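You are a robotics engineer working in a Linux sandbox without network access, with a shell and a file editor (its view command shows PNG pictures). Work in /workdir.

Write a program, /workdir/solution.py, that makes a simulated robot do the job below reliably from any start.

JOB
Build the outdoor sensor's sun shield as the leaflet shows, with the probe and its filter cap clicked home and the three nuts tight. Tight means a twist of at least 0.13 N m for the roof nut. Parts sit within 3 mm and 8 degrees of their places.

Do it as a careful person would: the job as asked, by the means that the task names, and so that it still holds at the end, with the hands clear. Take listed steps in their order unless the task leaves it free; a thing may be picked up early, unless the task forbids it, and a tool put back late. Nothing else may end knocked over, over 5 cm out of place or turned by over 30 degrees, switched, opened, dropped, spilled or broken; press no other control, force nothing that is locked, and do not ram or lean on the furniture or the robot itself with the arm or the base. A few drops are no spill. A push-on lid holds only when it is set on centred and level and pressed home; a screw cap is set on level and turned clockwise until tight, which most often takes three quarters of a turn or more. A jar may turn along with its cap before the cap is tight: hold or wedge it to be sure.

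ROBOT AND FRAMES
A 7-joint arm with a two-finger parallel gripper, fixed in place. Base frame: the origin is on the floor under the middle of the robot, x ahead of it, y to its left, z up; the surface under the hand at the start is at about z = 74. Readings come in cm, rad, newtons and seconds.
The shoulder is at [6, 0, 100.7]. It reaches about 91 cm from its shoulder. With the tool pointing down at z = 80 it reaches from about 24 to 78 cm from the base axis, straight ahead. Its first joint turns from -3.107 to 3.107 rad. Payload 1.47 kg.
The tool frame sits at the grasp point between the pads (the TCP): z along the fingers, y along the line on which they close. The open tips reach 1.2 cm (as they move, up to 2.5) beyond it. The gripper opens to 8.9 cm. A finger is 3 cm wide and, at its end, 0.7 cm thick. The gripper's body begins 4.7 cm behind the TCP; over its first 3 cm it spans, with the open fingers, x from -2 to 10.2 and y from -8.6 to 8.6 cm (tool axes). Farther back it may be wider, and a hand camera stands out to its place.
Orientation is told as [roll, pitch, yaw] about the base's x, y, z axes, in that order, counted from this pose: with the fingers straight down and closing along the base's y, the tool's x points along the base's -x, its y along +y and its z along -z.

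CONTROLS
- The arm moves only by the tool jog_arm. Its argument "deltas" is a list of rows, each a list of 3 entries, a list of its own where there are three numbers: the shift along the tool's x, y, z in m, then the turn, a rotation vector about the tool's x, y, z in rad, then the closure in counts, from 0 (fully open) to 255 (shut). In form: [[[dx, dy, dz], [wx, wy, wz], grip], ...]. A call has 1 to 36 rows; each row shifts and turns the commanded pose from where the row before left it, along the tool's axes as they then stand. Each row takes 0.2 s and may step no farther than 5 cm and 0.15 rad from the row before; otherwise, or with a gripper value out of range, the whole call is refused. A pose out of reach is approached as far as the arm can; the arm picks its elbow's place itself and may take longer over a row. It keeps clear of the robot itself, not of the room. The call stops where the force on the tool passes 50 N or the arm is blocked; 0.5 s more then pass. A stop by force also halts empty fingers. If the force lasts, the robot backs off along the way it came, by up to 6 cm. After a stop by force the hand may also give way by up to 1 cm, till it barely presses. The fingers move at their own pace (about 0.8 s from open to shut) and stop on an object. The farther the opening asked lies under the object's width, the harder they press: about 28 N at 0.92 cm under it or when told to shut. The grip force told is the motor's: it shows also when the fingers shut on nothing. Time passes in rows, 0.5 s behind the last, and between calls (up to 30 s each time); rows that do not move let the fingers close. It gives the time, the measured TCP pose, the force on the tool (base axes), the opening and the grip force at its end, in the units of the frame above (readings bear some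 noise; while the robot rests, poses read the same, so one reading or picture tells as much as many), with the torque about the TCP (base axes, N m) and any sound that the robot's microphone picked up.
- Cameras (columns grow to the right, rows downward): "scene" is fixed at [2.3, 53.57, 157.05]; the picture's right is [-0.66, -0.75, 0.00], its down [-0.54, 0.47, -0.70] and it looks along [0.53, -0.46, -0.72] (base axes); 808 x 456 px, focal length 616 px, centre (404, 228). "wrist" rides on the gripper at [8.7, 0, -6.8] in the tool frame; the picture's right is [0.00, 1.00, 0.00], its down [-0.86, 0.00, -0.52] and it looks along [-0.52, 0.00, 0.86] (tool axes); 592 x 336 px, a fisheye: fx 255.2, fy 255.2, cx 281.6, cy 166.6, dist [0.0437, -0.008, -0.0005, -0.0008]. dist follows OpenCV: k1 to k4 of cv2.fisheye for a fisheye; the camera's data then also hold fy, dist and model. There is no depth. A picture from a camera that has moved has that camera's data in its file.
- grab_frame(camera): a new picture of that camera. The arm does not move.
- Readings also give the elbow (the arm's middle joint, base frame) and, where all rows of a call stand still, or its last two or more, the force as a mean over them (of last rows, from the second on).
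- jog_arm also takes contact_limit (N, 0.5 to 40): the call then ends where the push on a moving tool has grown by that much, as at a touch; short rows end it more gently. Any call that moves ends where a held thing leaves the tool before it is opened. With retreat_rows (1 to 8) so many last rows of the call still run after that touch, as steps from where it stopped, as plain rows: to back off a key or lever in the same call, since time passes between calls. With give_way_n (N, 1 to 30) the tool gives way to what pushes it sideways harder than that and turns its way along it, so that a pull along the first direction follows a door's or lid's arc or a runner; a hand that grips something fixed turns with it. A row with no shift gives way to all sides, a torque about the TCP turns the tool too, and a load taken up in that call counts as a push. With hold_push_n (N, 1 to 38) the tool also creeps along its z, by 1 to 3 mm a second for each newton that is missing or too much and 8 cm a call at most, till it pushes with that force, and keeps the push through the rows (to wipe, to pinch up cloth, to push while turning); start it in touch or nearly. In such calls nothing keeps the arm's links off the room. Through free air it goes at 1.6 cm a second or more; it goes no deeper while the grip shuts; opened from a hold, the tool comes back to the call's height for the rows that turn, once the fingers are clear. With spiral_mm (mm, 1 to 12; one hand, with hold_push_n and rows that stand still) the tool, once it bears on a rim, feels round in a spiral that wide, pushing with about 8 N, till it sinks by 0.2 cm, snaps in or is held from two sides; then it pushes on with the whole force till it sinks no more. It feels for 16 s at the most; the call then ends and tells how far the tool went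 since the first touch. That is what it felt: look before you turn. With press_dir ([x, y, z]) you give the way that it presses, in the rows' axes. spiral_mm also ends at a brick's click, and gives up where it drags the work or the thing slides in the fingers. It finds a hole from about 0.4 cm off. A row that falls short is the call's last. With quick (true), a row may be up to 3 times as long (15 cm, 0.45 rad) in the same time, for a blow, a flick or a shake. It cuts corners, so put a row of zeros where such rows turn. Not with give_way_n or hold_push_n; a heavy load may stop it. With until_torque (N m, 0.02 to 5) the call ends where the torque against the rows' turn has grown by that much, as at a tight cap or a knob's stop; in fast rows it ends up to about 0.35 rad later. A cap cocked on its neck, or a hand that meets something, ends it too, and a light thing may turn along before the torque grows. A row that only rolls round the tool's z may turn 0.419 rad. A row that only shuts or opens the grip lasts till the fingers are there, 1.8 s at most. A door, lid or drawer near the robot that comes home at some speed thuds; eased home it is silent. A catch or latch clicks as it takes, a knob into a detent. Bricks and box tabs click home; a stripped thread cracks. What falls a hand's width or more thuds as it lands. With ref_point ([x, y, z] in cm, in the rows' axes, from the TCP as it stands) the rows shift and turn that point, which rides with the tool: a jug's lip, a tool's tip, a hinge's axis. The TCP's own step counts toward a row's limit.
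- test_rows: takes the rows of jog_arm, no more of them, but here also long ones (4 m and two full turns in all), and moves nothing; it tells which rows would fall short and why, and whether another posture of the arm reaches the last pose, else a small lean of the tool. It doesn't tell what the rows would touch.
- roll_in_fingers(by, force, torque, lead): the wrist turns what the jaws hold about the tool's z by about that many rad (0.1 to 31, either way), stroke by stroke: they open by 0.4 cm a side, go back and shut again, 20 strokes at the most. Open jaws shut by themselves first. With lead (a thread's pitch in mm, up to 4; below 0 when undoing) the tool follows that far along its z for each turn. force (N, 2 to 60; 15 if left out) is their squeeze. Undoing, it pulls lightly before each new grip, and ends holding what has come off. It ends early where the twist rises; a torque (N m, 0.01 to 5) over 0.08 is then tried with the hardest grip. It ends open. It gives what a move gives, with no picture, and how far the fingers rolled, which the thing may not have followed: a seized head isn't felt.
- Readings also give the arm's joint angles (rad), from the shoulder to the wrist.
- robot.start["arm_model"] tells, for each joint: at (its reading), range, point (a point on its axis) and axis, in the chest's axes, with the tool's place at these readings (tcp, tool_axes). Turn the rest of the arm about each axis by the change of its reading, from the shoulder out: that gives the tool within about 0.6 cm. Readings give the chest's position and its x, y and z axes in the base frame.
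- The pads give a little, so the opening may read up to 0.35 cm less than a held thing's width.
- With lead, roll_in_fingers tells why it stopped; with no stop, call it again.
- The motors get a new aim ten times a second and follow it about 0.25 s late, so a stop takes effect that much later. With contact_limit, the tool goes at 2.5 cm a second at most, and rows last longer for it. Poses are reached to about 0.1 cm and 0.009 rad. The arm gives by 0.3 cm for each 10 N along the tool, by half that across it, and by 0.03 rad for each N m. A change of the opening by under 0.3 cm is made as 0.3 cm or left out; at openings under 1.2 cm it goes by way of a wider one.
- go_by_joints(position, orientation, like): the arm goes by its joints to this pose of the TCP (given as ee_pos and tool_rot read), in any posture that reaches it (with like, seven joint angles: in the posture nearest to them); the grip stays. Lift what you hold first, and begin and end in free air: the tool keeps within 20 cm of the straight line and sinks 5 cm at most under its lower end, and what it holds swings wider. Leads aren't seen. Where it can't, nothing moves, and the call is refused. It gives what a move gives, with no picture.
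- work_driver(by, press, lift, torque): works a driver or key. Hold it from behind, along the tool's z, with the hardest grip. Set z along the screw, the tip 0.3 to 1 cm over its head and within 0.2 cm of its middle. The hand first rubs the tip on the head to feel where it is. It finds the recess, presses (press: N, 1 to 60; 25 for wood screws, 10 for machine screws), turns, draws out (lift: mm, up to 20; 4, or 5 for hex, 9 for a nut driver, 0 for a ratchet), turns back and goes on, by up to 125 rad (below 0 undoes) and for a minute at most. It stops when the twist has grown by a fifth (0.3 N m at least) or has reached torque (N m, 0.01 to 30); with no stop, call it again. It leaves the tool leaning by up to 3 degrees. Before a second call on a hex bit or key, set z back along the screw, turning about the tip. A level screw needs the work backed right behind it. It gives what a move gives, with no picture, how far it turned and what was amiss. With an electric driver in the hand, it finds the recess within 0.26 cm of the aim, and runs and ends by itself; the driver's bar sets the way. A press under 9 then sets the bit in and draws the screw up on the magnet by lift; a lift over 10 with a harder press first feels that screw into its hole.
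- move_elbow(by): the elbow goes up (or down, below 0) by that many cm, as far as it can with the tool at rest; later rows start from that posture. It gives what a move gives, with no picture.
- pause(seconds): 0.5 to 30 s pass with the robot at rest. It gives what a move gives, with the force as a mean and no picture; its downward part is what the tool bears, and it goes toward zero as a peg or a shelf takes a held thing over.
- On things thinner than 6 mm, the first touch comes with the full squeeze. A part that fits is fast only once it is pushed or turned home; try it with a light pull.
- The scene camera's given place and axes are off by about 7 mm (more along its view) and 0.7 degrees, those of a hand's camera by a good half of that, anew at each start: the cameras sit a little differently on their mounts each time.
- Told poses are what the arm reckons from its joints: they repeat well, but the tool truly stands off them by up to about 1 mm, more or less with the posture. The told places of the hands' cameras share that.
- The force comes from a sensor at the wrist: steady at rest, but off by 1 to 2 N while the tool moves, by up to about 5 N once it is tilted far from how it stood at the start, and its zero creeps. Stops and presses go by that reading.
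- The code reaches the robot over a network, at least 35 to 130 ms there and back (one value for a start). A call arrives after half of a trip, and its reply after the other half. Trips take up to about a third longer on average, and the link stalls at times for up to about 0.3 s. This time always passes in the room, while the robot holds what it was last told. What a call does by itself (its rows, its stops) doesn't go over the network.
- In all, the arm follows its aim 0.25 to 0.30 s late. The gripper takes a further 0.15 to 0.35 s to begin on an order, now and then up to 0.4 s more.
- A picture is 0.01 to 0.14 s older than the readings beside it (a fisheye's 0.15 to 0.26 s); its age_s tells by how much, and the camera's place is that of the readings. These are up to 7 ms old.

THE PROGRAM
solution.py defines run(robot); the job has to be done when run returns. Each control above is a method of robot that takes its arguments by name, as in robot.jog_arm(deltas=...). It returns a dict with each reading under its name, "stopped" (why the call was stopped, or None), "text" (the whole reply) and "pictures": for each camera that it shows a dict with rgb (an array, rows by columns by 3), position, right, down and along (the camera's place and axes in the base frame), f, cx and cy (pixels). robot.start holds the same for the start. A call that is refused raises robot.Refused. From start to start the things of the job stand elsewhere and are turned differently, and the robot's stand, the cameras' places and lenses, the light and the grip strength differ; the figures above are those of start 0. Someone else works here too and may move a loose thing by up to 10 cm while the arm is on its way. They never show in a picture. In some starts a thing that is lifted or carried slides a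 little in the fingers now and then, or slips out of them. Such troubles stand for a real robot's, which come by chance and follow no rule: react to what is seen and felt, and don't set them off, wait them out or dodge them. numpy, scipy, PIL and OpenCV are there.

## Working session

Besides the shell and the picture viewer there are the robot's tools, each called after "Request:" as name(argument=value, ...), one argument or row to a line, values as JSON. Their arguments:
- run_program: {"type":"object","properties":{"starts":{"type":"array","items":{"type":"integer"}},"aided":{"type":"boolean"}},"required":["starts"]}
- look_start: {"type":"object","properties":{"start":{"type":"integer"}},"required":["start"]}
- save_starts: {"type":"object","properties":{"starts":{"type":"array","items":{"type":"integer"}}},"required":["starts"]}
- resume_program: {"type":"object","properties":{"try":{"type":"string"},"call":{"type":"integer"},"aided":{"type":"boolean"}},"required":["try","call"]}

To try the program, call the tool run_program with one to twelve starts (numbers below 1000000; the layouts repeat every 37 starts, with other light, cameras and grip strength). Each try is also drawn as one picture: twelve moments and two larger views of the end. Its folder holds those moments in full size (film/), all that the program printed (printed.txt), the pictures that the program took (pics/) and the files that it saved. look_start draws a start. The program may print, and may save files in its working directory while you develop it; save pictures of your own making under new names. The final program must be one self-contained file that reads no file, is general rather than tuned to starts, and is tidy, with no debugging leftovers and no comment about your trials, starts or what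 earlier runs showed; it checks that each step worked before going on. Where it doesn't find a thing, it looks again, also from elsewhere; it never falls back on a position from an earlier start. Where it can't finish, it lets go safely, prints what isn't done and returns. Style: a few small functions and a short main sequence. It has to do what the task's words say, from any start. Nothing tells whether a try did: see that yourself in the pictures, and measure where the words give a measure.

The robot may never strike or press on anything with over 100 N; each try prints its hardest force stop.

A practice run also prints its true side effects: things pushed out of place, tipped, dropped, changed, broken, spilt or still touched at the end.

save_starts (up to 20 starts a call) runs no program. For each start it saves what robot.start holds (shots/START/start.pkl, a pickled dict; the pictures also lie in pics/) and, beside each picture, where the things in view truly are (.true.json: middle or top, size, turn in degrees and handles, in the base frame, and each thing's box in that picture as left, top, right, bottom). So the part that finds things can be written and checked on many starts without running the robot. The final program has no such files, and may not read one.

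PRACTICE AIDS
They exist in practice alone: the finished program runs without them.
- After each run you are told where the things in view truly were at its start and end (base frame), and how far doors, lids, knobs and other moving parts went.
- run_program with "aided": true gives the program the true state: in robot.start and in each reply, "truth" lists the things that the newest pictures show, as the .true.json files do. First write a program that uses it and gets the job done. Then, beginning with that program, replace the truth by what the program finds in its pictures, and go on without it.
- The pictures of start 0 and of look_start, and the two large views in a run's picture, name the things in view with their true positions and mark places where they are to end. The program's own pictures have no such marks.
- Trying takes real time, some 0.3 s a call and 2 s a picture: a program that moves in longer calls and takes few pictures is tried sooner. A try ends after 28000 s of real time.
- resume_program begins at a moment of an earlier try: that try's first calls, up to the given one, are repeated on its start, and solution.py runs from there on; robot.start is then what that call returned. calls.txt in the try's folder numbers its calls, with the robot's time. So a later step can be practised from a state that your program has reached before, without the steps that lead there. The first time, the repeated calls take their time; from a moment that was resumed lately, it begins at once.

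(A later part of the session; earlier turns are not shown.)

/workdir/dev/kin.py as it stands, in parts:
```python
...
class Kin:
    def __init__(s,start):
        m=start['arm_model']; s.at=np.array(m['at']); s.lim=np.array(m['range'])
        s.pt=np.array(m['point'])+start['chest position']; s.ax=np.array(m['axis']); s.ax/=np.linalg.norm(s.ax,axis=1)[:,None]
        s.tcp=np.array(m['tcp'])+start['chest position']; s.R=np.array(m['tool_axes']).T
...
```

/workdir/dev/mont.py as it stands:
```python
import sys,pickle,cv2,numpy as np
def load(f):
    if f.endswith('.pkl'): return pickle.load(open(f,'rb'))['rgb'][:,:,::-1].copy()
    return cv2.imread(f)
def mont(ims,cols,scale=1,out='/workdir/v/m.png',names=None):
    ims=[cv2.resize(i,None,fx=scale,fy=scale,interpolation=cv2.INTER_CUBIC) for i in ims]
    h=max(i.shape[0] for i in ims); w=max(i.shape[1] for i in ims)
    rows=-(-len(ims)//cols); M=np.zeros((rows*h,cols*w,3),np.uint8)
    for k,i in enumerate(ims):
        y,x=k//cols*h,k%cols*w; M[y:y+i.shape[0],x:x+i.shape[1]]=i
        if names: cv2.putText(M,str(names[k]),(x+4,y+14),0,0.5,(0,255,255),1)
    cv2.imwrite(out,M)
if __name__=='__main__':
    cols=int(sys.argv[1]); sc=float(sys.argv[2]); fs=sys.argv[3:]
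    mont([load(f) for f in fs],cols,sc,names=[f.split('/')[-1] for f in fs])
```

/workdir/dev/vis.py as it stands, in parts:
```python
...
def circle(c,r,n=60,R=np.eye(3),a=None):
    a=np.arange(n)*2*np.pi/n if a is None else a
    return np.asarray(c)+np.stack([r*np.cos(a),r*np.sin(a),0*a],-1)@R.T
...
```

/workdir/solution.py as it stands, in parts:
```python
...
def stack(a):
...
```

View /workdir/v/m.png

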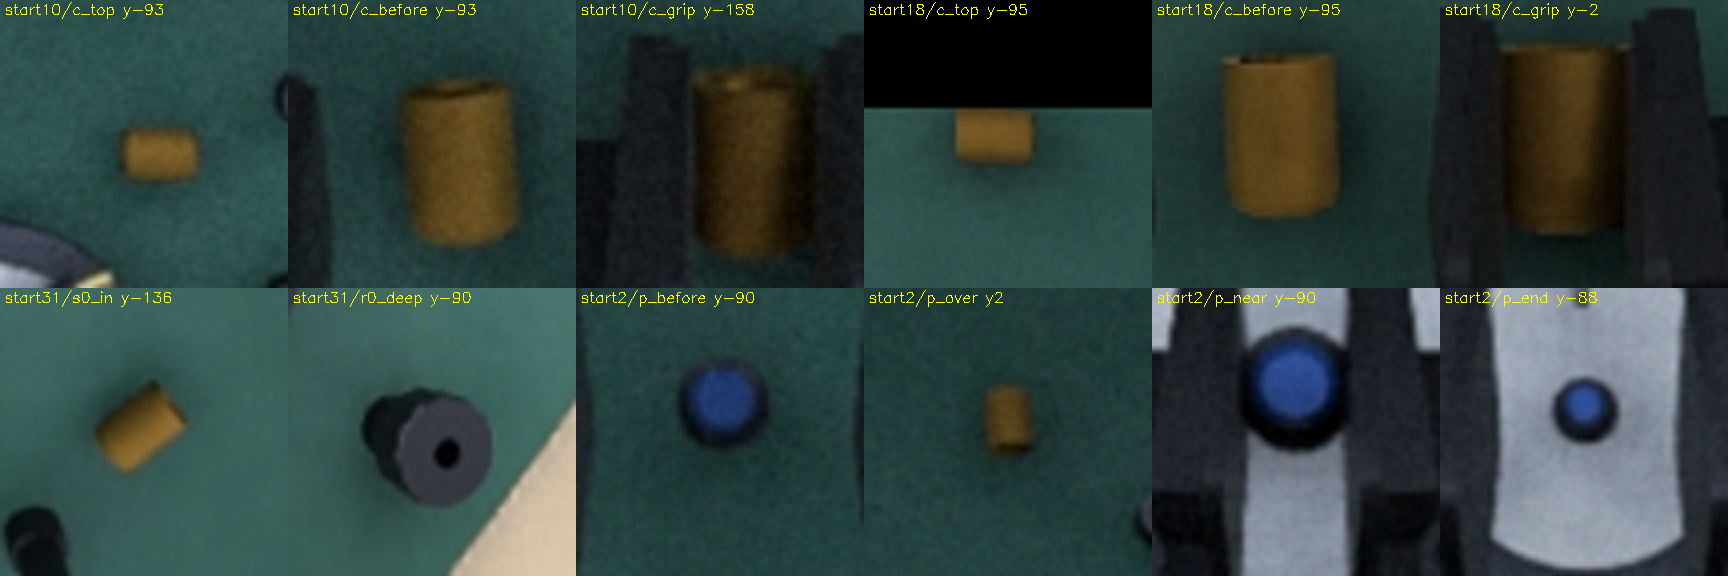

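```bash
mkdir -p /workdir/src && cd /workdir/src && cat > a_geom.py <<'E'
"""Builds the outdoor sensor's sun shield as its leaflet shows.

Lengths are in cm and angles in rad; a pose is a 4 x 4 matrix in the base frame. A part's own
frame sits at the middle of its lower end, with z toward the end that is up in the finished shield.
"""
import itertools

import cv2
import numpy as np
from scipy.ndimage import gaussian_filter1d
from scipy.spatial.transform import Rotation

inv, norm, DEG = np.linalg.inv, np.linalg.norm, np.pi / 180
TABLE, BOARD = 74.0, 75.0
THIRDS = np.arange(3) * 120 * DEG
ROD_CIRCLE, ROD_TOP = 3.2, 15.8


class Retry(Exception):
    """A part slipped, was moved or did not go on: it has to be looked for again."""


class GiveUp(Exception):
    """The job cannot go on."""


# ---------------------------------------------------------------- poses and shapes

def pose(place=(0, 0, 0), turn=(0, 0, 0)):
    result = np.eye(4)
    result[:3, :3], result[:3, 3] = cv2.Rodrigues(np.array(turn, float))[0], place
    return result


def spin(angle):
    return pose(turn=(0, 0, angle))


def raised(frame, by):
    return pose((0, 0, by)) @ frame


def carry(frame, points):
    return np.asarray(points, float) @ frame[:3, :3].T + frame[:3, 3]


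def turn_of(frame):
    return Rotation.from_matrix(frame[:3, :3]).as_rotvec()


def unit(vectors):
    return vectors / (norm(vectors, axis=-1, keepdims=True) + 1e-12)


def toward(angle):
    return np.stack([np.cos(angle), np.sin(angle), 0 * angle], -1)


def bearing(vector):
    return np.arctan2(vector[1], vector[0])


def wrap(angle, period=2 * np.pi):
    return (angle + period / 2) % period - period / 2


class Piece:
    """A solid of revolution, given by its outline of (radius, height) pairs from below."""

    def __init__(self, outline, bore=0.0, at=(0, 0, 0)):
        self.radii, self.heights = np.array(outline, float).T
        self.bore, self.at = bore, np.array(at, float)
        self.middle = self.at + (0, 0, (self.heights[0] + self.heights[-1]) / 2)
        self.size = np.hypot(self.radii.max(), np.ptp(self.heights) / 2)

    def gap(self, points):
        """About how far the points lie outside the solid; below zero inside it."""
        x, y, z = np.moveaxis(points - self.at, -1, 0)
        radius = np.hypot(x, y)
        wall = np.maximum(radius - np.interp(z, self.heights, self.radii), self.bore - radius if self.bore else -9)
        return np.maximum(wall, np.maximum(self.heights[0] - z, z - self.heights[-1]))

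    def edges(self, eye):
        """Points and tangents of the circles and of the sides as seen from the eye."""
        circles = list(zip(self.radii, self.heights))
        if self.bore:
            circles.append((self.bore, self.heights[-1 if eye[2] > self.middle[2] else 0]))
        points, tangents = [], []
        for radius, height in circles:
            angles = np.linspace(0, 2 * np.pi, 16 + int(12 * radius), endpoint=False)
            points.append(radius * toward(angles) + (0, 0, height))
            tangents.append(toward(angles + np.pi / 2))
        away = eye - self.at
        for k in np.flatnonzero((np.diff(self.radii) == 0) & (self.radii[1:] < norm(away[:2]))):
            heights = np.arange(self.heights[k] + 0.15, self.heights[k + 1] - 0.1, 0.15)
            for side in (-1, 1):
                angle = bearing(away) + side * np.arccos(self.radii[k] / norm(away[:2]))
                points.append(self.radii[k] * toward(angle) + np.outer(heights, (0, 0, 1)))
                tangents.append(np.tile((0, 0, 1), (len(heights), 1)))
        return np.vstack(points) + self.at, np.vstack(tangents)

    def skin(self):
        heights = np.arange(self.heights[0], self.heights[-1], 0.6)
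        circles = [*zip(self.radii, self.heights), *zip(np.interp(heights, self.heights, self.radii), heights)]
        return self.at + np.vstack([radius * toward(np.linspace(0, 2 * np.pi, 6 + int(7 * radius), endpoint=False))
                                    + (0, 0, height) for radius, height in circles])


def three(outline):
    return [Piece(outline, at=ROD_CIRCLE * toward(angle)) for angle in THIRDS]


LOUVRE = [(5.4, 0.1), (4.0, 1.6), (2.4, 1.6), (2.4, 2.4)]
SHAPES = {
    'foot': [Piece([(5.8, 0), (5.8, 1.2), (4.6, 1.2), (4.6, 1.8), (0.9, 1.8), (0.9, 3.0)]),
             *three([(0.25, 1.8), (0.25, ROD_TOP - 0.08), (0.18, ROD_TOP)])],
    'ring': [Piece(LOUVRE, 2.1), *three([(0.3, 1.6)])],
    'shut louvre': [Piece(LOUVRE), *three([(0.3, 1.6)])],
    'roof': [Piece([(6.0, 0.1), (4.5, 1.2), (0.7, 1.2), (0.7, 2.4)]), *three([(0.3, 1.2)])],
    'probe': [Piece([(0.4, 0), (0.4, 1.0), (0.7, 1.0), (0.7, 5.0), (0.47, 5.0), (0.47, 6.2)])],
    'holder': [Piece([(0.9, 0), (0.9, 1.2)], 0.5)],
    'cap': [Piece([(0.8, 0), (0.8, 2.1), (0.7, 2.2)])],
    'sleeve': [Piece([(0.6, 0), (0.6, 1.8)], 0.38)],
    'nut': [Piece([(0.62, 0), (0.62, 1.0), (1.0, 1.0), (1.0, 2.2)], 0.27)],
}
SKINS = {kind: np.vstack([piece.skin() for piece in pieces]) for kind, pieces in SHAPES.items()}
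DISCS = ('foot', 'ring', 'shut louvre', 'roof')


class Thing:
    def __init__(self, kind, frame):
        self.kind, self.pose, self.pieces = kind, frame, SHAPES[kind]

    @property
    def middle(self):
        return carry(self.pose, self.pieces[0].middle)

    @property
    def axis(self):
        return self.pose[:3, 2]

    @property
    def lying(self):
        return abs(self.axis[2]) < 0.7

    def skin(self):
        return carry(self.pose, SKINS[self.kind])


def tip_reach(opening):
    """How far the fingertips stand beyond the TCP."""
    return np.sqrt(30.25 - (opening / 2 - 0.9) ** 2) - 3.0


def hand_boxes(opening):
    """Lower and upper corners, in the tool frame, of boxes around the fingers, the body and the camera."""
    tip, inner = tip_reach(opening), opening / 2
    finger = [[(-1.5, inner, tip - 1.6), (1.5, inner + 0.75, tip)],
              [(-1.5, inner, tip - 3.8), (1.5, inner + 1.25, tip - 1.6)],
              [(-1.9, inner, -4.7), (1.9, inner + 3.2, tip - 3.8)]]
    mirrored = [[(low[0], -high[1], low[2]), (high[0], -low[1], high[2])] for low, high in finger]
    body = [[(-2.2, -5.2, -7.7), (2.2, 5.2, -4.67)], [(-3.8, -5.0, -20), (3.8, 5.0, -7.7)],
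            [(2.2, -2.3, -9.3), (10.2, 2.3, -4.7)]]
    return np.array(finger + mirrored + body)
E
cat > b_vision.py <<'E'


# ---------------------------------------------------------------- pictures and fitting

def sample(image, pixels):
    flat = np.float32(pixels).reshape(-1, pixels.shape[-2], 2)
    values = cv2.remap(image, flat, None, cv2.INTER_LINEAR, borderMode=cv2.BORDER_REPLICATE)
    return values.reshape(pixels.shape[:-1] + image.shape[2:])


class View:
    """A picture with its camera. mount corrects the camera's told pose and is shared by all wrist views."""

    def __init__(self, picture, mount=None, tool=None, opening=0.0):
        self.rgb, self.tool, self.opening = np.float32(picture['rgb']), tool, opening
        self.mount = np.zeros(6) if mount is None else mount
        left, _, right = np.linalg.svd(np.column_stack([picture[name] for name in ('right', 'down', 'along')]))
        self.told = pose(picture['position'])
        self.told[:3, :3] = left @ right
        self.focal = np.array([picture['f'], picture.get('fy', picture['f'])])
        self.centre = np.array([picture['cx'], picture['cy']])
        self.bend = np.r_[picture['dist'][::-1], 1] if picture.get('model') == 'fisheye' else None

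    @property
    def pose(self):
        return self.told @ pose(self.mount[:3], self.mount[3:])

    @property
    def eye(self):
        return self.pose[:3, 3]

    def project(self, points):
        local = carry(inv(self.pose), points)
        angle = np.arctan2(norm(local[..., :2], axis=-1), local[..., 2])
        radius = np.tan(np.minimum(angle, 1.5)) if self.bend is None else angle * np.polyval(self.bend, angle ** 2)
        return unit(local[..., :2]) * radius[..., None] * self.focal + self.centre

    def sees(self, points, blockers=(), owner=None):
        """Which points lie in the picture, hidden neither by the fingers nor by the blockers."""
        pixels, eye = self.project(points), self.eye
        seen = np.all((pixels > 4) & (pixels < np.array(self.rgb.shape[1::-1]) - 5), -1)
        if self.tool is not None:
            seen &= norm(pixels - self.centre, axis=-1) < 275
            start = carry(inv(self.tool), eye)
            rays = carry(inv(self.tool), points) - start + 1e-9
            for low, high in hand_boxes(self.opening)[:-2]:
                pad = 0.0 if owner and norm(owner.middle - self.tool[:3, 3]) < 5 else 0.25
                ends = np.stack([(low - (0.25, pad, 0.25) - start) / rays, (high + (0.25, pad, 0.25) - start) / rays])
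                seen &= ends.min(0).max(-1) > np.minimum(ends.max(0).min(-1), 0.99)
        for thing in blockers:
            local = carry(inv(thing.pose), points[seen])
            rays = unit(carry(inv(thing.pose), eye) - local)
            free = np.ones(len(local), bool)
            for piece in thing.pieces:
                nearest = np.sum((piece.middle - local) * rays, -1)
                near = norm(local + nearest[:, None] * rays - piece.middle, axis=-1) < piece.size + 0.2
                if piece.heights[-1] > piece.heights[0] and near.any():
                    steps = np.maximum(nearest[near, None] + np.linspace(-1, 1, 48) * piece.size, 0.1)
                    gaps = piece.gap(local[near, None] + steps[..., None] * rays[near, None])
                    free[near] &= gaps.min(1) > (-0.02 if thing is owner else 0.15)
            seen[seen] = free
        return seen

    def outline(self, thing, blockers=None, pieces=None):
        """The thing's visible edge points, their pixels, the edges' normals in the picture and in space."""
        eye = carry(inv(thing.pose), self.eye)
        points, tangents = map(np.vstack, zip(*[piece.edges(eye) for piece in pieces or thing.pieces]))
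        points, tangents = carry(thing.pose, points), tangents @ thing.pose[:3, :3].T
        seen = self.sees(points, [] if blockers is None else {thing, *blockers}, thing)
        points, tangents = points[seen], tangents[seen]
        pixels = self.project(points)
        slopes = (self.project(points[:, None] + 0.01 * np.eye(3)) - pixels[:, None]) / 0.01
        normals = unit(np.einsum('ni,nij->nj', tangents, slopes))[:, ::-1] * (1, -1)
        return points, pixels, normals, np.einsum('nij,nj->ni', slopes, normals)

    def find_edges(self, pixels, normals, reach):
        """Offset along each normal of the best edge within reach (pixels), and how clear it is (0 to 1)."""
        if not len(pixels):
            return np.zeros(0), np.zeros(0)
        steps = np.arange(-reach - 2, reach + 2.1, 0.5)
        lines = pixels[:, None] + steps[:, None] * normals[:, None]
        along = (normals[:, ::-1] * (0.7, -0.7))[:, None]
        profiles = sum(sample(self.rgb, lines + side * along) for side in (-1, 0, 1)) / 3
        slope = norm(gaussian_filter1d(profiles, 1.0, axis=1, order=1, mode='nearest'), axis=-1)[:, 3:-3] * 2
        before, peak, after = slope[:, :-2], slope[:, 1:-1], slope[:, 2:]
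        offsets = steps[4:-4] + 0.25 * (before - after) / np.minimum(before - 2 * peak + after, -1e-3)
        clear = ((peak >= before) & (peak > after)) * peak ** 2 / (peak ** 2 + 15 ** 2)
        best = np.argmax(clear * np.exp(-0.3 * (steps[4:-4] / reach) ** 2), 1), 
        rows = np.arange(len(pixels))
        return np.clip(offsets[rows, best[0]], -reach - 1, reach + 1), clear[rows, best[0]]


def agreement(views, thing, blockers=None, pieces=None):
    """The share of the thing's visible edges that the pictures show where they are expected."""
    found = [view.find_edges(*view.outline(thing, blockers, pieces)[1:3], 1.0)[1] for view in views]
    return np.concatenate(found).sum() / (sum(map(len, found)) + 5)


def fit(views, groups, blockers=(), reaches=(5, 4, 3, 2, 1.5, 1.5), mount_play=None):
    """Moves each group of things as one body until its edges lie on those in the pictures.

    groups holds (things, play): how far they may shift along and turn about the base's axes, as six
    spreads or a covariance. With mount_play the wrist camera's mount is corrected too.
    """
    plays = [play for _, play in groups] + [np.full(6, 1e-6) if mount_play is None else mount_play]
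    stiffness, total = np.zeros((6 * len(plays),) * 2), np.zeros(6 * len(plays))
    for k, play in enumerate(map(np.array, plays)):
        stiffness[6 * k:6 * k + 6, 6 * k:6 * k + 6] = inv(play if play.ndim == 2 else np.diag(play ** 2))
    for reach in reaches:
        rows, offsets, weights = [np.zeros((0, len(total)))], [np.zeros(0)], [np.zeros(0)]
        for view, (k, (things, _)) in itertools.product(views, enumerate(groups)):
            for thing in things:
                points, pixels, normals, pulls = view.outline(thing, [*things, *blockers])
                offset, clear = view.find_edges(pixels, normals, reach)
                row, axes = np.zeros((len(points), len(total))), view.pose[:3, :3]
                row[:, 6 * k:6 * k + 6] = np.hstack([pulls, np.cross(points - things[0].middle, pulls)])
                row[:, -6:] = -np.hstack([pulls @ axes, np.cross(points - view.eye, pulls) @ axes])
                rows.append(row), offsets.append(offset), weights.append(clear)
        rows, offsets, weights = np.vstack(rows), np.concatenate(offsets), np.concatenate(weights)
        step = np.zeros(len(total))
        for _ in range(5):
            weighted = rows.T * (weights / (1 + ((offsets - rows @ step) / (0.3 * reach)) ** 2))
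            step = np.linalg.solve(weighted @ rows + stiffness, weighted @ offsets - stiffness @ total)
        total += step
        for (things, _), change in zip(groups, step.reshape(-1, 6)):
            motion = pose(things[0].middle + change[:3], change[3:]) @ pose(-things[0].middle)
            for thing in things:
                thing.pose = motion @ thing.pose
        views[0].mount += step[-6:] * (mount_play is not None)
E
cat > /workdir/dev/h.py <<'E'
import sys,glob,pickle,types,os,time
sys.path[:0]=['/workdir/dev','/workdir']
def build():
    src=''.join(open(f).read() for f in sorted(glob.glob('/workdir/src/[a-z]_*.py'))); open('/workdir/dev/sol.py','w').write(src)
build()
from sol import *
from mont import mont
np.set_printoptions(suppress=True,linewidth=170,precision=3)
def old(f,mount):
    d=pickle.load(open('/workdir/runs/'+f+'.pkl','rb')); T=np.eye(4)
    if 'R' in d: T[:3,:3]=d['R']; T[:3,3]=d['p']
    else: T[:3,:3]=np.column_stack([d['right'],d['down'],d['along']]); T=View(d).told@inv(CAM)
    v=View(d,mount,T,d.get('width',8.89)); v.truth=d.get('truth'); return v
CAM=pose((8.7,0,-6.8)); CAM[:3,:3]=np.array([[0,1,0],[-.8555,0,-.5179],[-.5179,0,.8555]]).T
def draw(v,things,at=None,half=60,scale=4,blockers=(),reach=1.5):
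    im=np.uint8(v.rgb[:,:,::-1]); 
    if at is None: o=np.zeros(2,int)
    else:
        o=np.round(v.project(np.array(at,float))).astype(int)-half; im=cv2.copyMakeBorder(im,*[600]*4,0)[o[1]+600:o[1]+600+2*half,o[0]+600:o[0]+600+2*half]
    im=cv2.resize(im,None,fx=scale,fy=scale,interpolation=cv2.INTER_CUBIC)
    for t in things:
        P,uv,n,_=v.outline(t,[*things,*blockers]); e,c=v.find_edges(uv,n,reach)
        for p,ee,cc in zip((uv-o+.5)*scale-.5,e,c):
            cv2.circle(im,(int(round(p[0])),int(round(p[1]))),1 if scale>2 else 0,(0,0,255) if cc<.3 else (0,255,0) if abs(ee)<.5 else (0,200,255),-1)
    return im
def show(t): return '%s %s yaw %.1f axis %s'%(t.kind,t.pose[:3,3],bearing(t.pose[:3,0])/DEG,t.axis)
E
cd /workdir; cat > dev/t1.py <<'E'
from h import *
m=np.zeros(6); V=[old('006_start10/c%d'%i,m) for i in range(13)]
D=[Thing('ring',pose((x,y,75),(0,0,(a+90)*DEG))) for x,y,a in [(54,10,-76),(54,23.7,-122),(67.5,10,-49),(54,-30,-99),(54,-43.7,-63),(67.5,23.7,-138)]]
foot=Thing('foot',pose((57,-10,75))); D+=[Thing('shut louvre',pose((67.5,-43.7,75),(0,0,20*DEG))),Thing('roof',pose((67.5,-30,75),(0,0,-17*DEG))),foot]
t=time.time(); fit(V,[([d],[1,1,.003,1e-4,1e-4,.1]) for d in D],[foot],(8,6,4,3,2,1.5,1.5),np.array([.5,.5,.7,.01,.01,.01])); print(time.time()-t,m*[1,1,1,100,100,100])
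for d in D: print(show(d),agreement(V,d,[foot]))
# residual per circle
for d in (D[0],D[2],D[6],D[7],foot):
    R={}
    for v in V:
        P,uv,n,pull=v.outline(d,[foot]); e,c=v.find_edges(uv,n,2.5); L=carry(inv(d.pose),P); r=np.hypot(L[:,0],L[:,1]); out=unit(L*[1,1,0])@d.pose[:3,:3].T
        for k in range(len(P)):
            for rr,hh in [*zip(d.pieces[0].radii,d.pieces[0].heights),(2.1,2.4)]:
                if abs(r[k]-rr)<1e-3 and abs(L[k,2]-hh)<1e-3: R.setdefault((rr,hh),[]).append((pull[k]@out[k],pull[k,2],e[k],c[k]))
    for k,x in R.items():
        x=np.array(x); w=x[:,3].copy()
        for it in range(6):
            s=np.linalg.solve((x[:,:2].T*w)@x[:,:2]+np.eye(2),(x[:,:2].T*w)@x[:,2]); w=x[:,3]/(1+((x[:,2]-x[:,:2]@s)/.5)**2)
        print('  ',d.kind,np.array(k),'->',k+s,'n',len(x),'clear %.2f'%x[:,3].mean(),'mad %.2f'%np.median(np.abs(x[:,2]-x[:,:2]@s)))
mont([draw(V[i],D,scale=1.5) for i in (0,4,8,9)],2)
E
python3 dev/t1.py
```

```text
4.70560884475708 [-0.373 -0.349 -0.182 -0.51  -0.332  0.423]
ring [53.942  9.98  75.005] yaw 14.0 axis [ 0. -0.  1.] 0.7325702345465398
ring [53.945 23.659 75.002] yaw -31.9 axis [ 0. -0.  1.] 0.7364030955034031
ring [67.428  9.965 75.002] yaw 40.9 axis [-0. -0.  1.] 0.7885253356558103
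ring [ 53.911 -30.036  75.001] yaw -9.0 axis [0. 0. 1.] 0.7748078184930691
ring [ 53.911 -43.729  75.   ] yaw 26.8 axis [-0. -0.  1.] 0.7595964161515599
ring [67.448 23.659 75.001] yaw -48.0 axis [-0. -0.  1.] 0.7720169720625657
shut louvre [ 67.418 -43.722  75.   ] yaw 19.7 axis [0. 0. 1.] 0.6647715789339456
roof [ 67.41  -30.033  75.001] yaw -16.7 axis [0. 0. 1.] 0.680077215056437
foot [ 56.941 -10.004  75.001] yaw 0.2 axis [0. 0. 1.] 0.6953610746286034
   ring [5.4 0.1] -> [5.408 0.249] n 677 clear 0.96 mad 0.21
   ring [4.  1.6] -> [3.996 1.656] n 578 clear 0.52 mad 0.40
   ring [2.4 1.6] -> [2.392 1.513] n 168 clear 0.82 mad 0.37
   ring [2.4 2.4] -> [2.443 2.359] n 404 clear 0.77 mad 0.49
   ring [2.1 2.4] -> [2.11  2.417] n 379 clear 0.97 mad 0.24
   ring [5.4 0.1] -> [5.411 0.245] n 561 clear 0.96 mad 0.19
   ring [4.  1.6] -> [4.006 1.622] n 522 clear 0.67 mad 0.27
   ring [2.4 1.6] -> [2.388 1.519] n 187 clear 0.85 mad 0.30
   ring [2.4 2.4] -> [2.33  2.196] n 359 clear 0.87 mad 0.57
   ring [2.1 2.4] -> [2.095 2.404] n 336 clear 0.98 mad 0.21
   shut louvre [5.4 0.1] -> [5.406 0.235] n 201 clear 0.79 mad 0.16
   shut louvre [4.  1.6] -> [4.048 1.606] n 204 clear 0.52 mad 0.37
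   shut louvre [2.4 1.6] -> [2.36  1.519] n 68 clear 0.85 mad 0.26
   shut louvre [2.4 2.4] -> [2.46  2.369] n 116 clear 0.71 mad 0.24
   roof [6.  0.1] -> [6.012 0.178] n 436 clear 0.92 mad 0.19
   roof [4.5 1.2] -> [4.609 1.175] n 362 clear 0.28 mad 1.07
   roof [0.7 1.2] -> [0.781 1.192] n 55 clear 0.92 mad 0.14
   roof [0.7 2.4] -> [0.699 2.233] n 96 clear 0.54 mad 0.36
   foot [5.8 0. ] -> [5.672 0.03 ] n 338 clear 0.50 mad 0.59
   foot [5.8 1.2] -> [5.712 1.188] n 793 clear 0.53 mad 0.43
   foot [4.6 1.2] -> [4.562 1.305] n 296 clear 0.77 mad 0.48
   foot [4.6 1.8] -> [4.602 1.783] n 633 clear 0.97 mad 0.23
   foot [0.9 1.8] -> [0.913 1.834] n 119 clear 0.96 mad 0.14
   foot [0.9 3. ] -> [0.932 2.992] n 196 clear 0.85 mad 0.26
```

View /workdir/v/m.png

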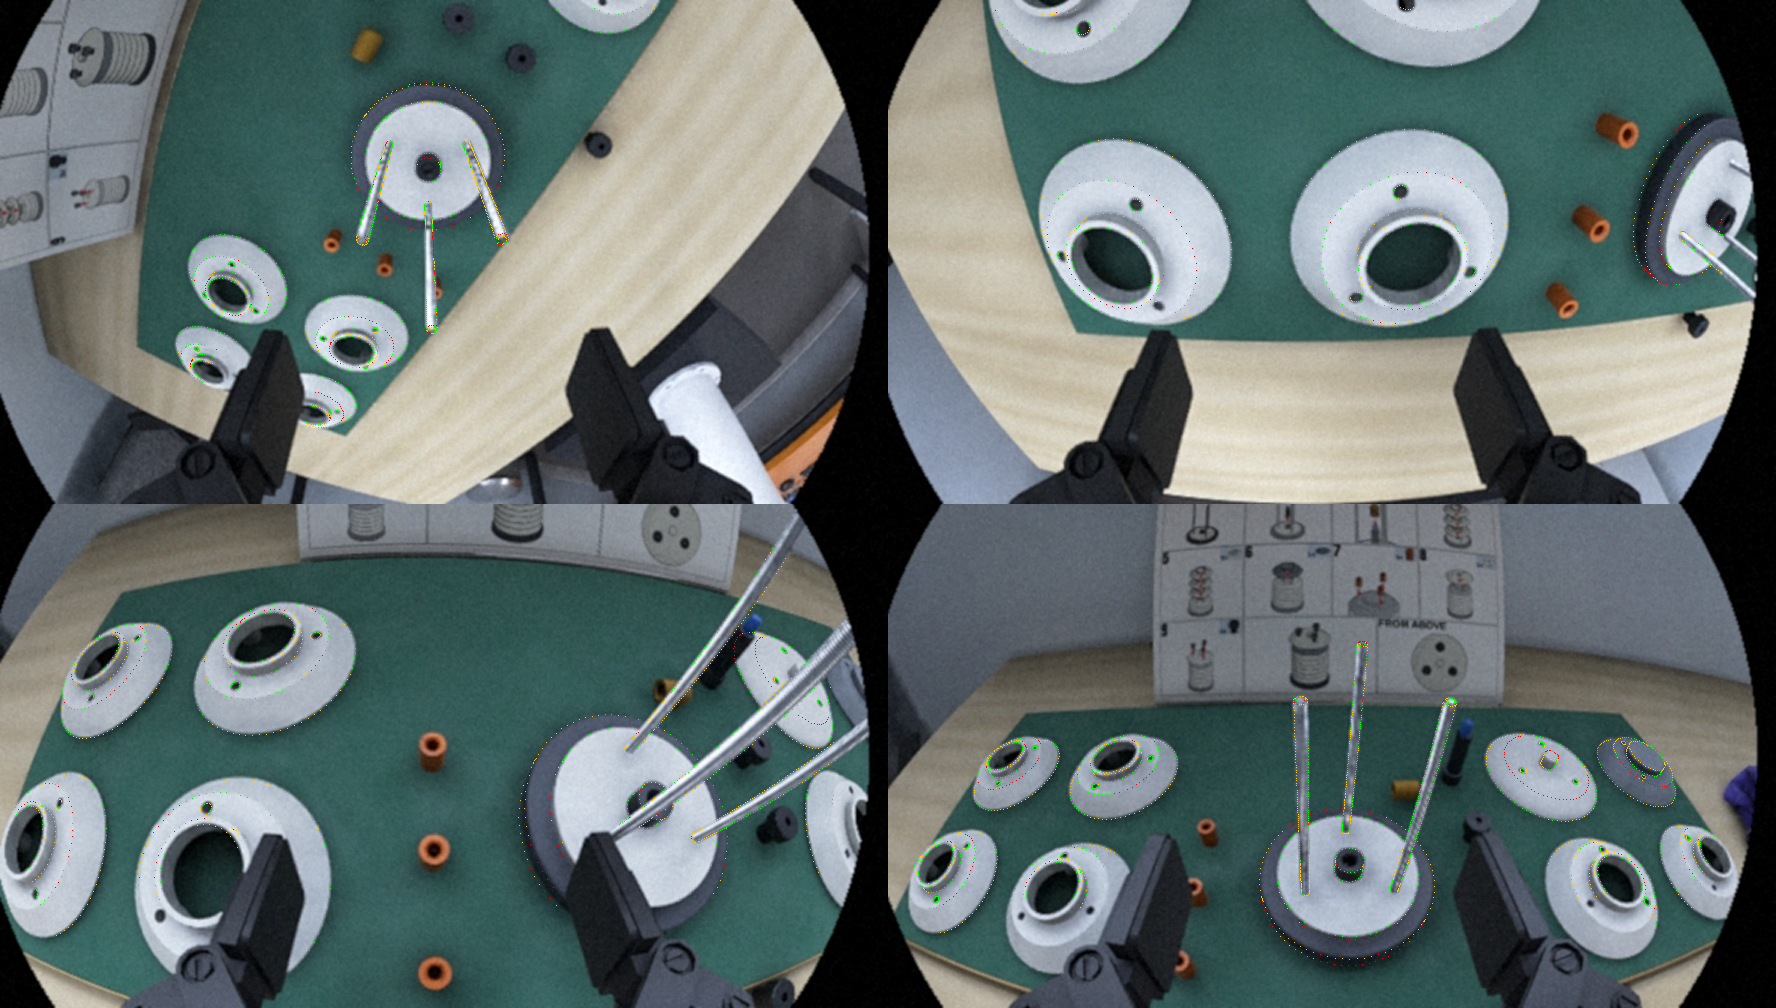

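```bash
cd /workdir; python3 - <<'E'
import re
s=open('src/a_geom.py').read()
s=s.replace("LOUVRE = [(5.4, 0.1), (4.0, 1.6), (2.4, 1.6), (2.4, 2.4)]","LOUVRE = [(5.4, 0.23), (4.0, 1.6), (2.43, 1.6), (2.43, 2.4)]")
s=s.replace("(5.8, 0), (5.8, 1.2)","(5.7, 0), (5.7, 1.2)").replace("[(6.0, 0.1), (4.5, 1.2), (0.7, 1.2), (0.7, 2.4)]","[(6.0, 0.18), (4.8, 1.2), (0.78, 1.2), (0.78, 2.25), (0.66, 2.4)]")
open('src/a_geom.py','w').write(s)
E
cat >> dev/h.py <<'E'
def dims(V,things,blockers,reach=2):
    """per-circle (radius,height) refinement over several things of one kind"""
    R={}
    for d in things:
      for v in V:
        for j,pc in enumerate(d.pieces):
            P,uv,n,pull=v.outline(d,blockers,[pc]); e,c=v.find_edges(uv,n,reach); L=carry(inv(d.pose),P)-pc.at; r=np.hypot(L[:,0],L[:,1]); out=unit(L*[1,1,0])@d.pose[:3,:3].T
            C=[*zip(pc.radii,pc.heights),(pc.bore,pc.heights[-1]),(pc.bore,pc.heights[0])]
            for k in range(len(P)):
                key=[(rr,hh) for rr,hh in C if abs(r[k]-rr)<1e-3 and abs(L[k,2]-hh)<1e-4] or [(round(r[k],2),-1)]
                R.setdefault((j>0,)+key[0],[]).append((pull[k]@out[k],pull[k]@d.axis,e[k],c[k]))
    for k,x in sorted(R.items()):
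        x=np.array(x); w=x[:,3].copy()
        for it in range(6):
            s=np.linalg.solve((x[:,:2].T*w)@x[:,:2]+np.eye(2),(x[:,:2].T*w)@x[:,2]); w=x[:,3]/(1+((x[:,2]-x[:,:2]@s)/.5)**2)
        print('  ',d.kind,np.array(k[1:]),'->',k[1:]+s,'n',len(x),'clear %.2f'%x[:,3].mean(),'mad %.2f'%np.median(np.abs(x[:,2]-x[:,:2]@s)))
E
cat > dev/t2.py <<'E'
from h import *
m=np.array([.1177,-.2952,.7277,.0017,.004,-.0041]); V=[old('005_start1/'+n,m) for n in 'foot_a foot_b foot_c ring_a ring_b sleeve nut probe roof shut cap'.split()]
D=[Thing('ring',pose((x,y,75),(0,0,(a+90)*DEG))) for x,y,a in [(52.63,15.9,-76),(52.6,29.6,-122),(66.13,15.9,-49),(52.7,-24.1,-99),(52.72,-37.8,-63),(66.1,29.6,-138)]]
foot=Thing('foot',pose((55.7,-4.1,75))); D+=[Thing('shut louvre',pose((66.2,-37.8,75),(0,0,20*DEG))),Thing('roof',pose((66.2,-24.1,75),(0,0,-17*DEG))),foot]
fit(V,[([d],[1,1,.003,1e-4,1e-4,.1]) for d in D],[foot],(6,4,3,2,1.5,1.5),np.array([.5,.5,.7,.01,.01,.01])); print(m*[1,1,1,100,100,100])
dims(V,D[:6],[foot])
for d in D[6:]: dims(V,[d],[foot])
S=[Thing('sleeve',pose((49.2+5*k,5.9,75))) for k in range(3)]; N=[Thing('nut',pose((49.2+5*k,-14.1,75))) for k in range(3)]; P=[Thing('probe',pose((65.7,-14.1,75.2))),Thing('holder',pose((65.7,-14.1,75)))]
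fit(V,[(g,[1,1,.003,1e-4,1e-4,1e-4]) for g in [[s] for s in S+N]+[P]],[foot],(3,2,1.5,1.5))
dims(V,S,[foot]); dims(V,N,[foot]); dims(V,P[:1],[foot]+P); dims(V,P[1:],[foot]+P)
E
python3 dev/t2.py
cat > dev/t3.py <<'E'
from h import *
m=np.zeros(6); names='r0_over r0_deep r6_over s0_over s3_over'.split()
V=[old('009_start31/'+n,m) for n in ('r0_over','r0_deep')]
foot=Thing('foot',pose((57,-10,75)))
def held(v): return Thing('ring',v.tool@pose((.8,0,tip_reach(4.8)+1.72),(np.pi,0,0))@spin(np.pi))
ims=[]
for k in range(6):
  for w in ('over','deep'):
    v=old('009_start31/r%d_%s'%(k,w),m); r=held(v); fit([v],[([r],[1,1,1,.01,.01,.05])],[],(12,8,6,4,3,2,1.5,1.5))
    H=inv(v.tool)@r.pose; s='%d %s held %s turn %s agree %.2f'%(k,w,H[:3,3],turn_of(H@spin(-np.pi)@pose(turn=(-np.pi,0,0)))/DEG,agreement([v],r,[]))
    if w=='deep':
        f=Thing('foot',r.pose.copy()); f.pose[2,3]=75; st=[Thing('ring',pose((*f.pose[:2,3],76.8+1.6*j))) for j in range(k)]
        f.pieces=f.pieces[1:]; f.pose[:3,:3]=spin(bearing(r.pose[:3,0]))[:3,:3]
        fit([v],[([f],[.3,.3,.3,.002,.002,.05])],[r]+st,(4,3,2,1.5,1.5)); D=inv(r.pose)@f.pose
        s+='  rods-ring %s yaw %.2f'%((D[:3,3]+D[:3,2]*(1.6-D[2,3]))[:2],turn_of(D)[2]/DEG)
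        if k in(0,4): ims.append(draw(v,[r,f],r.middle,110,3.5,st))
    print(s)
mont(ims,2)
E
python3 dev/t3.py
```

```text
[ 0.19  -0.343  0.733  0.193  0.474 -0.454]
   ring [2.1 2.4] -> [2.126 2.404] n 1064 clear 0.98 mad 0.16
   ring [ 2.43 -1.  ] -> [ 2.41 -1.  ] n 210 clear 0.84 mad 0.29
   ring [2.43 1.6 ] -> [2.437 1.588] n 666 clear 0.91 mad 0.16
   ring [2.43 2.4 ] -> [2.437 2.373] n 1165 clear 0.87 mad 0.34
   ring [4.  1.6] -> [4.005 1.606] n 1667 clear 0.66 mad 0.23
   ring [5.4  0.23] -> [5.398 0.242] n 1996 clear 0.98 mad 0.14
   ring [0.3 1.6] -> [0.3   1.587] n 1296 clear 0.97 mad 0.28
   shut louvre [ 2.43 -1.  ] -> [ 2.394 -1.   ] n 56 clear 0.82 mad 0.47
   shut louvre [2.43 1.6 ] -> [2.424 1.57 ] n 160 clear 0.82 mad 0.17
   shut louvre [2.43 2.4 ] -> [2.451 2.403] n 315 clear 0.75 mad 0.24
   shut louvre [4.  1.6] -> [3.999 1.606] n 434 clear 0.65 mad 0.25
   shut louvre [5.4  0.23] -> [5.392 0.253] n 384 clear 0.90 mad 0.15
   shut louvre [0.3 1.6] -> [0.311 1.598] n 322 clear 0.92 mad 0.27
   roof [0.66 2.4 ] -> [0.708 2.325] n 145 clear 0.61 mad 0.32
   roof [ 0.78 -1.  ] -> [ 0.789 -1.   ] n 79 clear 0.84 mad 0.32
   roof [0.78 1.2 ] -> [0.783 1.194] n 110 clear 0.92 mad 0.17
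   roof [0.78 2.25] -> [0.721 2.294] n 146 clear 0.67 mad 0.40
   roof [4.8 1.2] -> [5.164 0.935] n 495 clear 0.32 mad 2.38
   roof [6.   0.18] -> [5.998 0.204] n 561 clear 0.97 mad 0.15
   roof [0.3 1.2] -> [0.301 1.214] n 364 clear 0.97 mad 0.32
   foot [ 0.9 -1. ] -> [ 0.943 -1.   ] n 80 clear 0.97 mad 0.31
   foot [0.9 1.8] -> [0.934 1.771] n 82 clear 0.98 mad 0.25
   foot [0.9 3. ] -> [0.961 2.944] n 134 clear 0.85 mad 0.32
   foot [ 4.6 -1. ] -> [ 4.57 -1.  ] n 45 clear 0.98 mad 0.30
   foot [4.6 1.2] -> [4.557 1.243] n 216 clear 0.70 mad 0.32
   foot [4.6 1.8] -> [4.59  1.747] n 440 clear 0.98 mad 0.24
   foot [ 5.7 -1. ] -> [ 5.672 -1.   ] n 91 clear 0.75 mad 0.61
   foot [5.7 0. ] -> [5.728 0.037] n 258 clear 0.54 mad 0.36
   foot [5.7 1.2] -> [5.695 1.201] n 529 clear 0.74 mad 0.35
   foot [ 0.18 15.8 ] -> [ 0.162 15.801] n 126 clear 0.94 mad 0.55
   foot [ 0.25 -1.  ] -> [ 0.229 -1.   ] n 2149 clear 0.91 mad 0.54
   foot [0.25 1.8 ] -> [0.217 1.789] n 214 clear 0.90 mad 0.34
   foot [ 0.25 15.72] -> [ 0.216 15.73 ] n 133 clear 0.84 mad 0.66
   sleeve [0.38 1.8 ] -> [0.367 1.782] n 376 clear 0.95 mad 0.42
   sleeve [ 0.6 -1. ] -> [ 0.598 -1.   ] n 427 clear 0.82 mad 0.20
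   sleeve [0.6 0. ] -> [ 0.61  -0.014] n 272 clear 0.77 mad 0.20
   sleeve [0.6 1.8] -> [0.622 1.78 ] n 430 clear 0.95 mad 0.20
   nut [0.27 2.2 ] -> [0.265 2.186] n 346 clear 0.91 mad 0.20
   nut [ 0.62 -1.  ] -> [ 0.621 -1.   ] n 63 clear 0.91 mad 0.17
   nut [0.62 0.  ] -> [ 0.614 -0.036] n 193 clear 0.84 mad 0.21
   nut [ 1. -1.] -> [ 1.02 -1.  ] n 261 clear 0.78 mad 0.39
   nut [1. 1.] -> [0.97  1.157] n 291 clear 0.66 mad 0.43
   nut [1.  2.2] -> [0.978 2.165] n 511 clear 0.68 mad 0.30
   probe [ 0.47 -1.  ] -> [ 0.438 -1.   ] n 84 clear 0.66 mad 0.23
   probe [0.47 5.  ] -> [0.446 5.001] n 73 clear 0.73 mad 0.64
   probe [0.47 6.2 ] -> [0.349 6.208] n 126 clear 0.76 mad 0.43
   probe [ 0.7 -1. ] -> [ 0.683 -1.   ] n 335 clear 0.87 mad 0.19
   probe [0.7 5. ] -> [0.666 5.027] n 110 clear 0.74 mad 0.56
   holder [ 0.9 -1. ] -> [ 0.883 -1.   ] n 106 clear 0.75 mad 0.20
   holder [0.9 0. ] -> [0.879 0.016] n 129 clear 0.85 mad 0.20
   holder [0.9 1.2] -> [0.885 1.184] n 106 clear 0.56 mad 0.53
0 over held [0.613 0.018 4.547] turn [ 0.069 -0.186  0.11 ] agree 0.71
0 deep held [0.581 0.018 4.525] turn [-0.031 -0.403  1.118] agree 0.67  rods-ring [-0.031  0.02 ] yaw 0.52
1 over held [0.646 0.026 4.568] turn [ 0.366 -0.099  0.025] agree 0.70
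1 deep held [0.643 0.007 4.594] turn [ 0.469  0.127 -0.264] agree 0.66  rods-ring [-0.107  0.027] yaw -1.03
2 over held [0.442 0.044 4.64 ] turn [-0.095 -0.166  0.056] agree 0.72
2 deep held [0.481 0.024 4.643] turn [-0.069  0.285 -0.103] agree 0.68  rods-ring [ 0.014 -0.019] yaw 0.98
3 over held [0.704 0.016 4.579] turn [ 0.067 -0.214 -0.237] agree 0.67
3 deep held [0.668 0.022 4.639] turn [ 0.166 -0.185 -0.642] agree 0.71  rods-ring [ 0.011 -0.021] yaw -0.78
4 over held [0.58  0.008 4.471] turn [0.679 0.163 0.184] agree 0.69
4 deep held [ 0.597 -0.028  4.483] turn [0.626 0.311 0.246] agree 0.67  rods-ring [ 0.135 -0.036] yaw 0.99
5 over held [0.819 0.012 4.559] turn [0.034 0.08  5.634] agree 0.67
5 deep held [0.807 0.012 4.549] turn [ 0.336 -0.717  4.837] agree 0.67  rods-ring [-0.03   0.008] yaw -0.37
```

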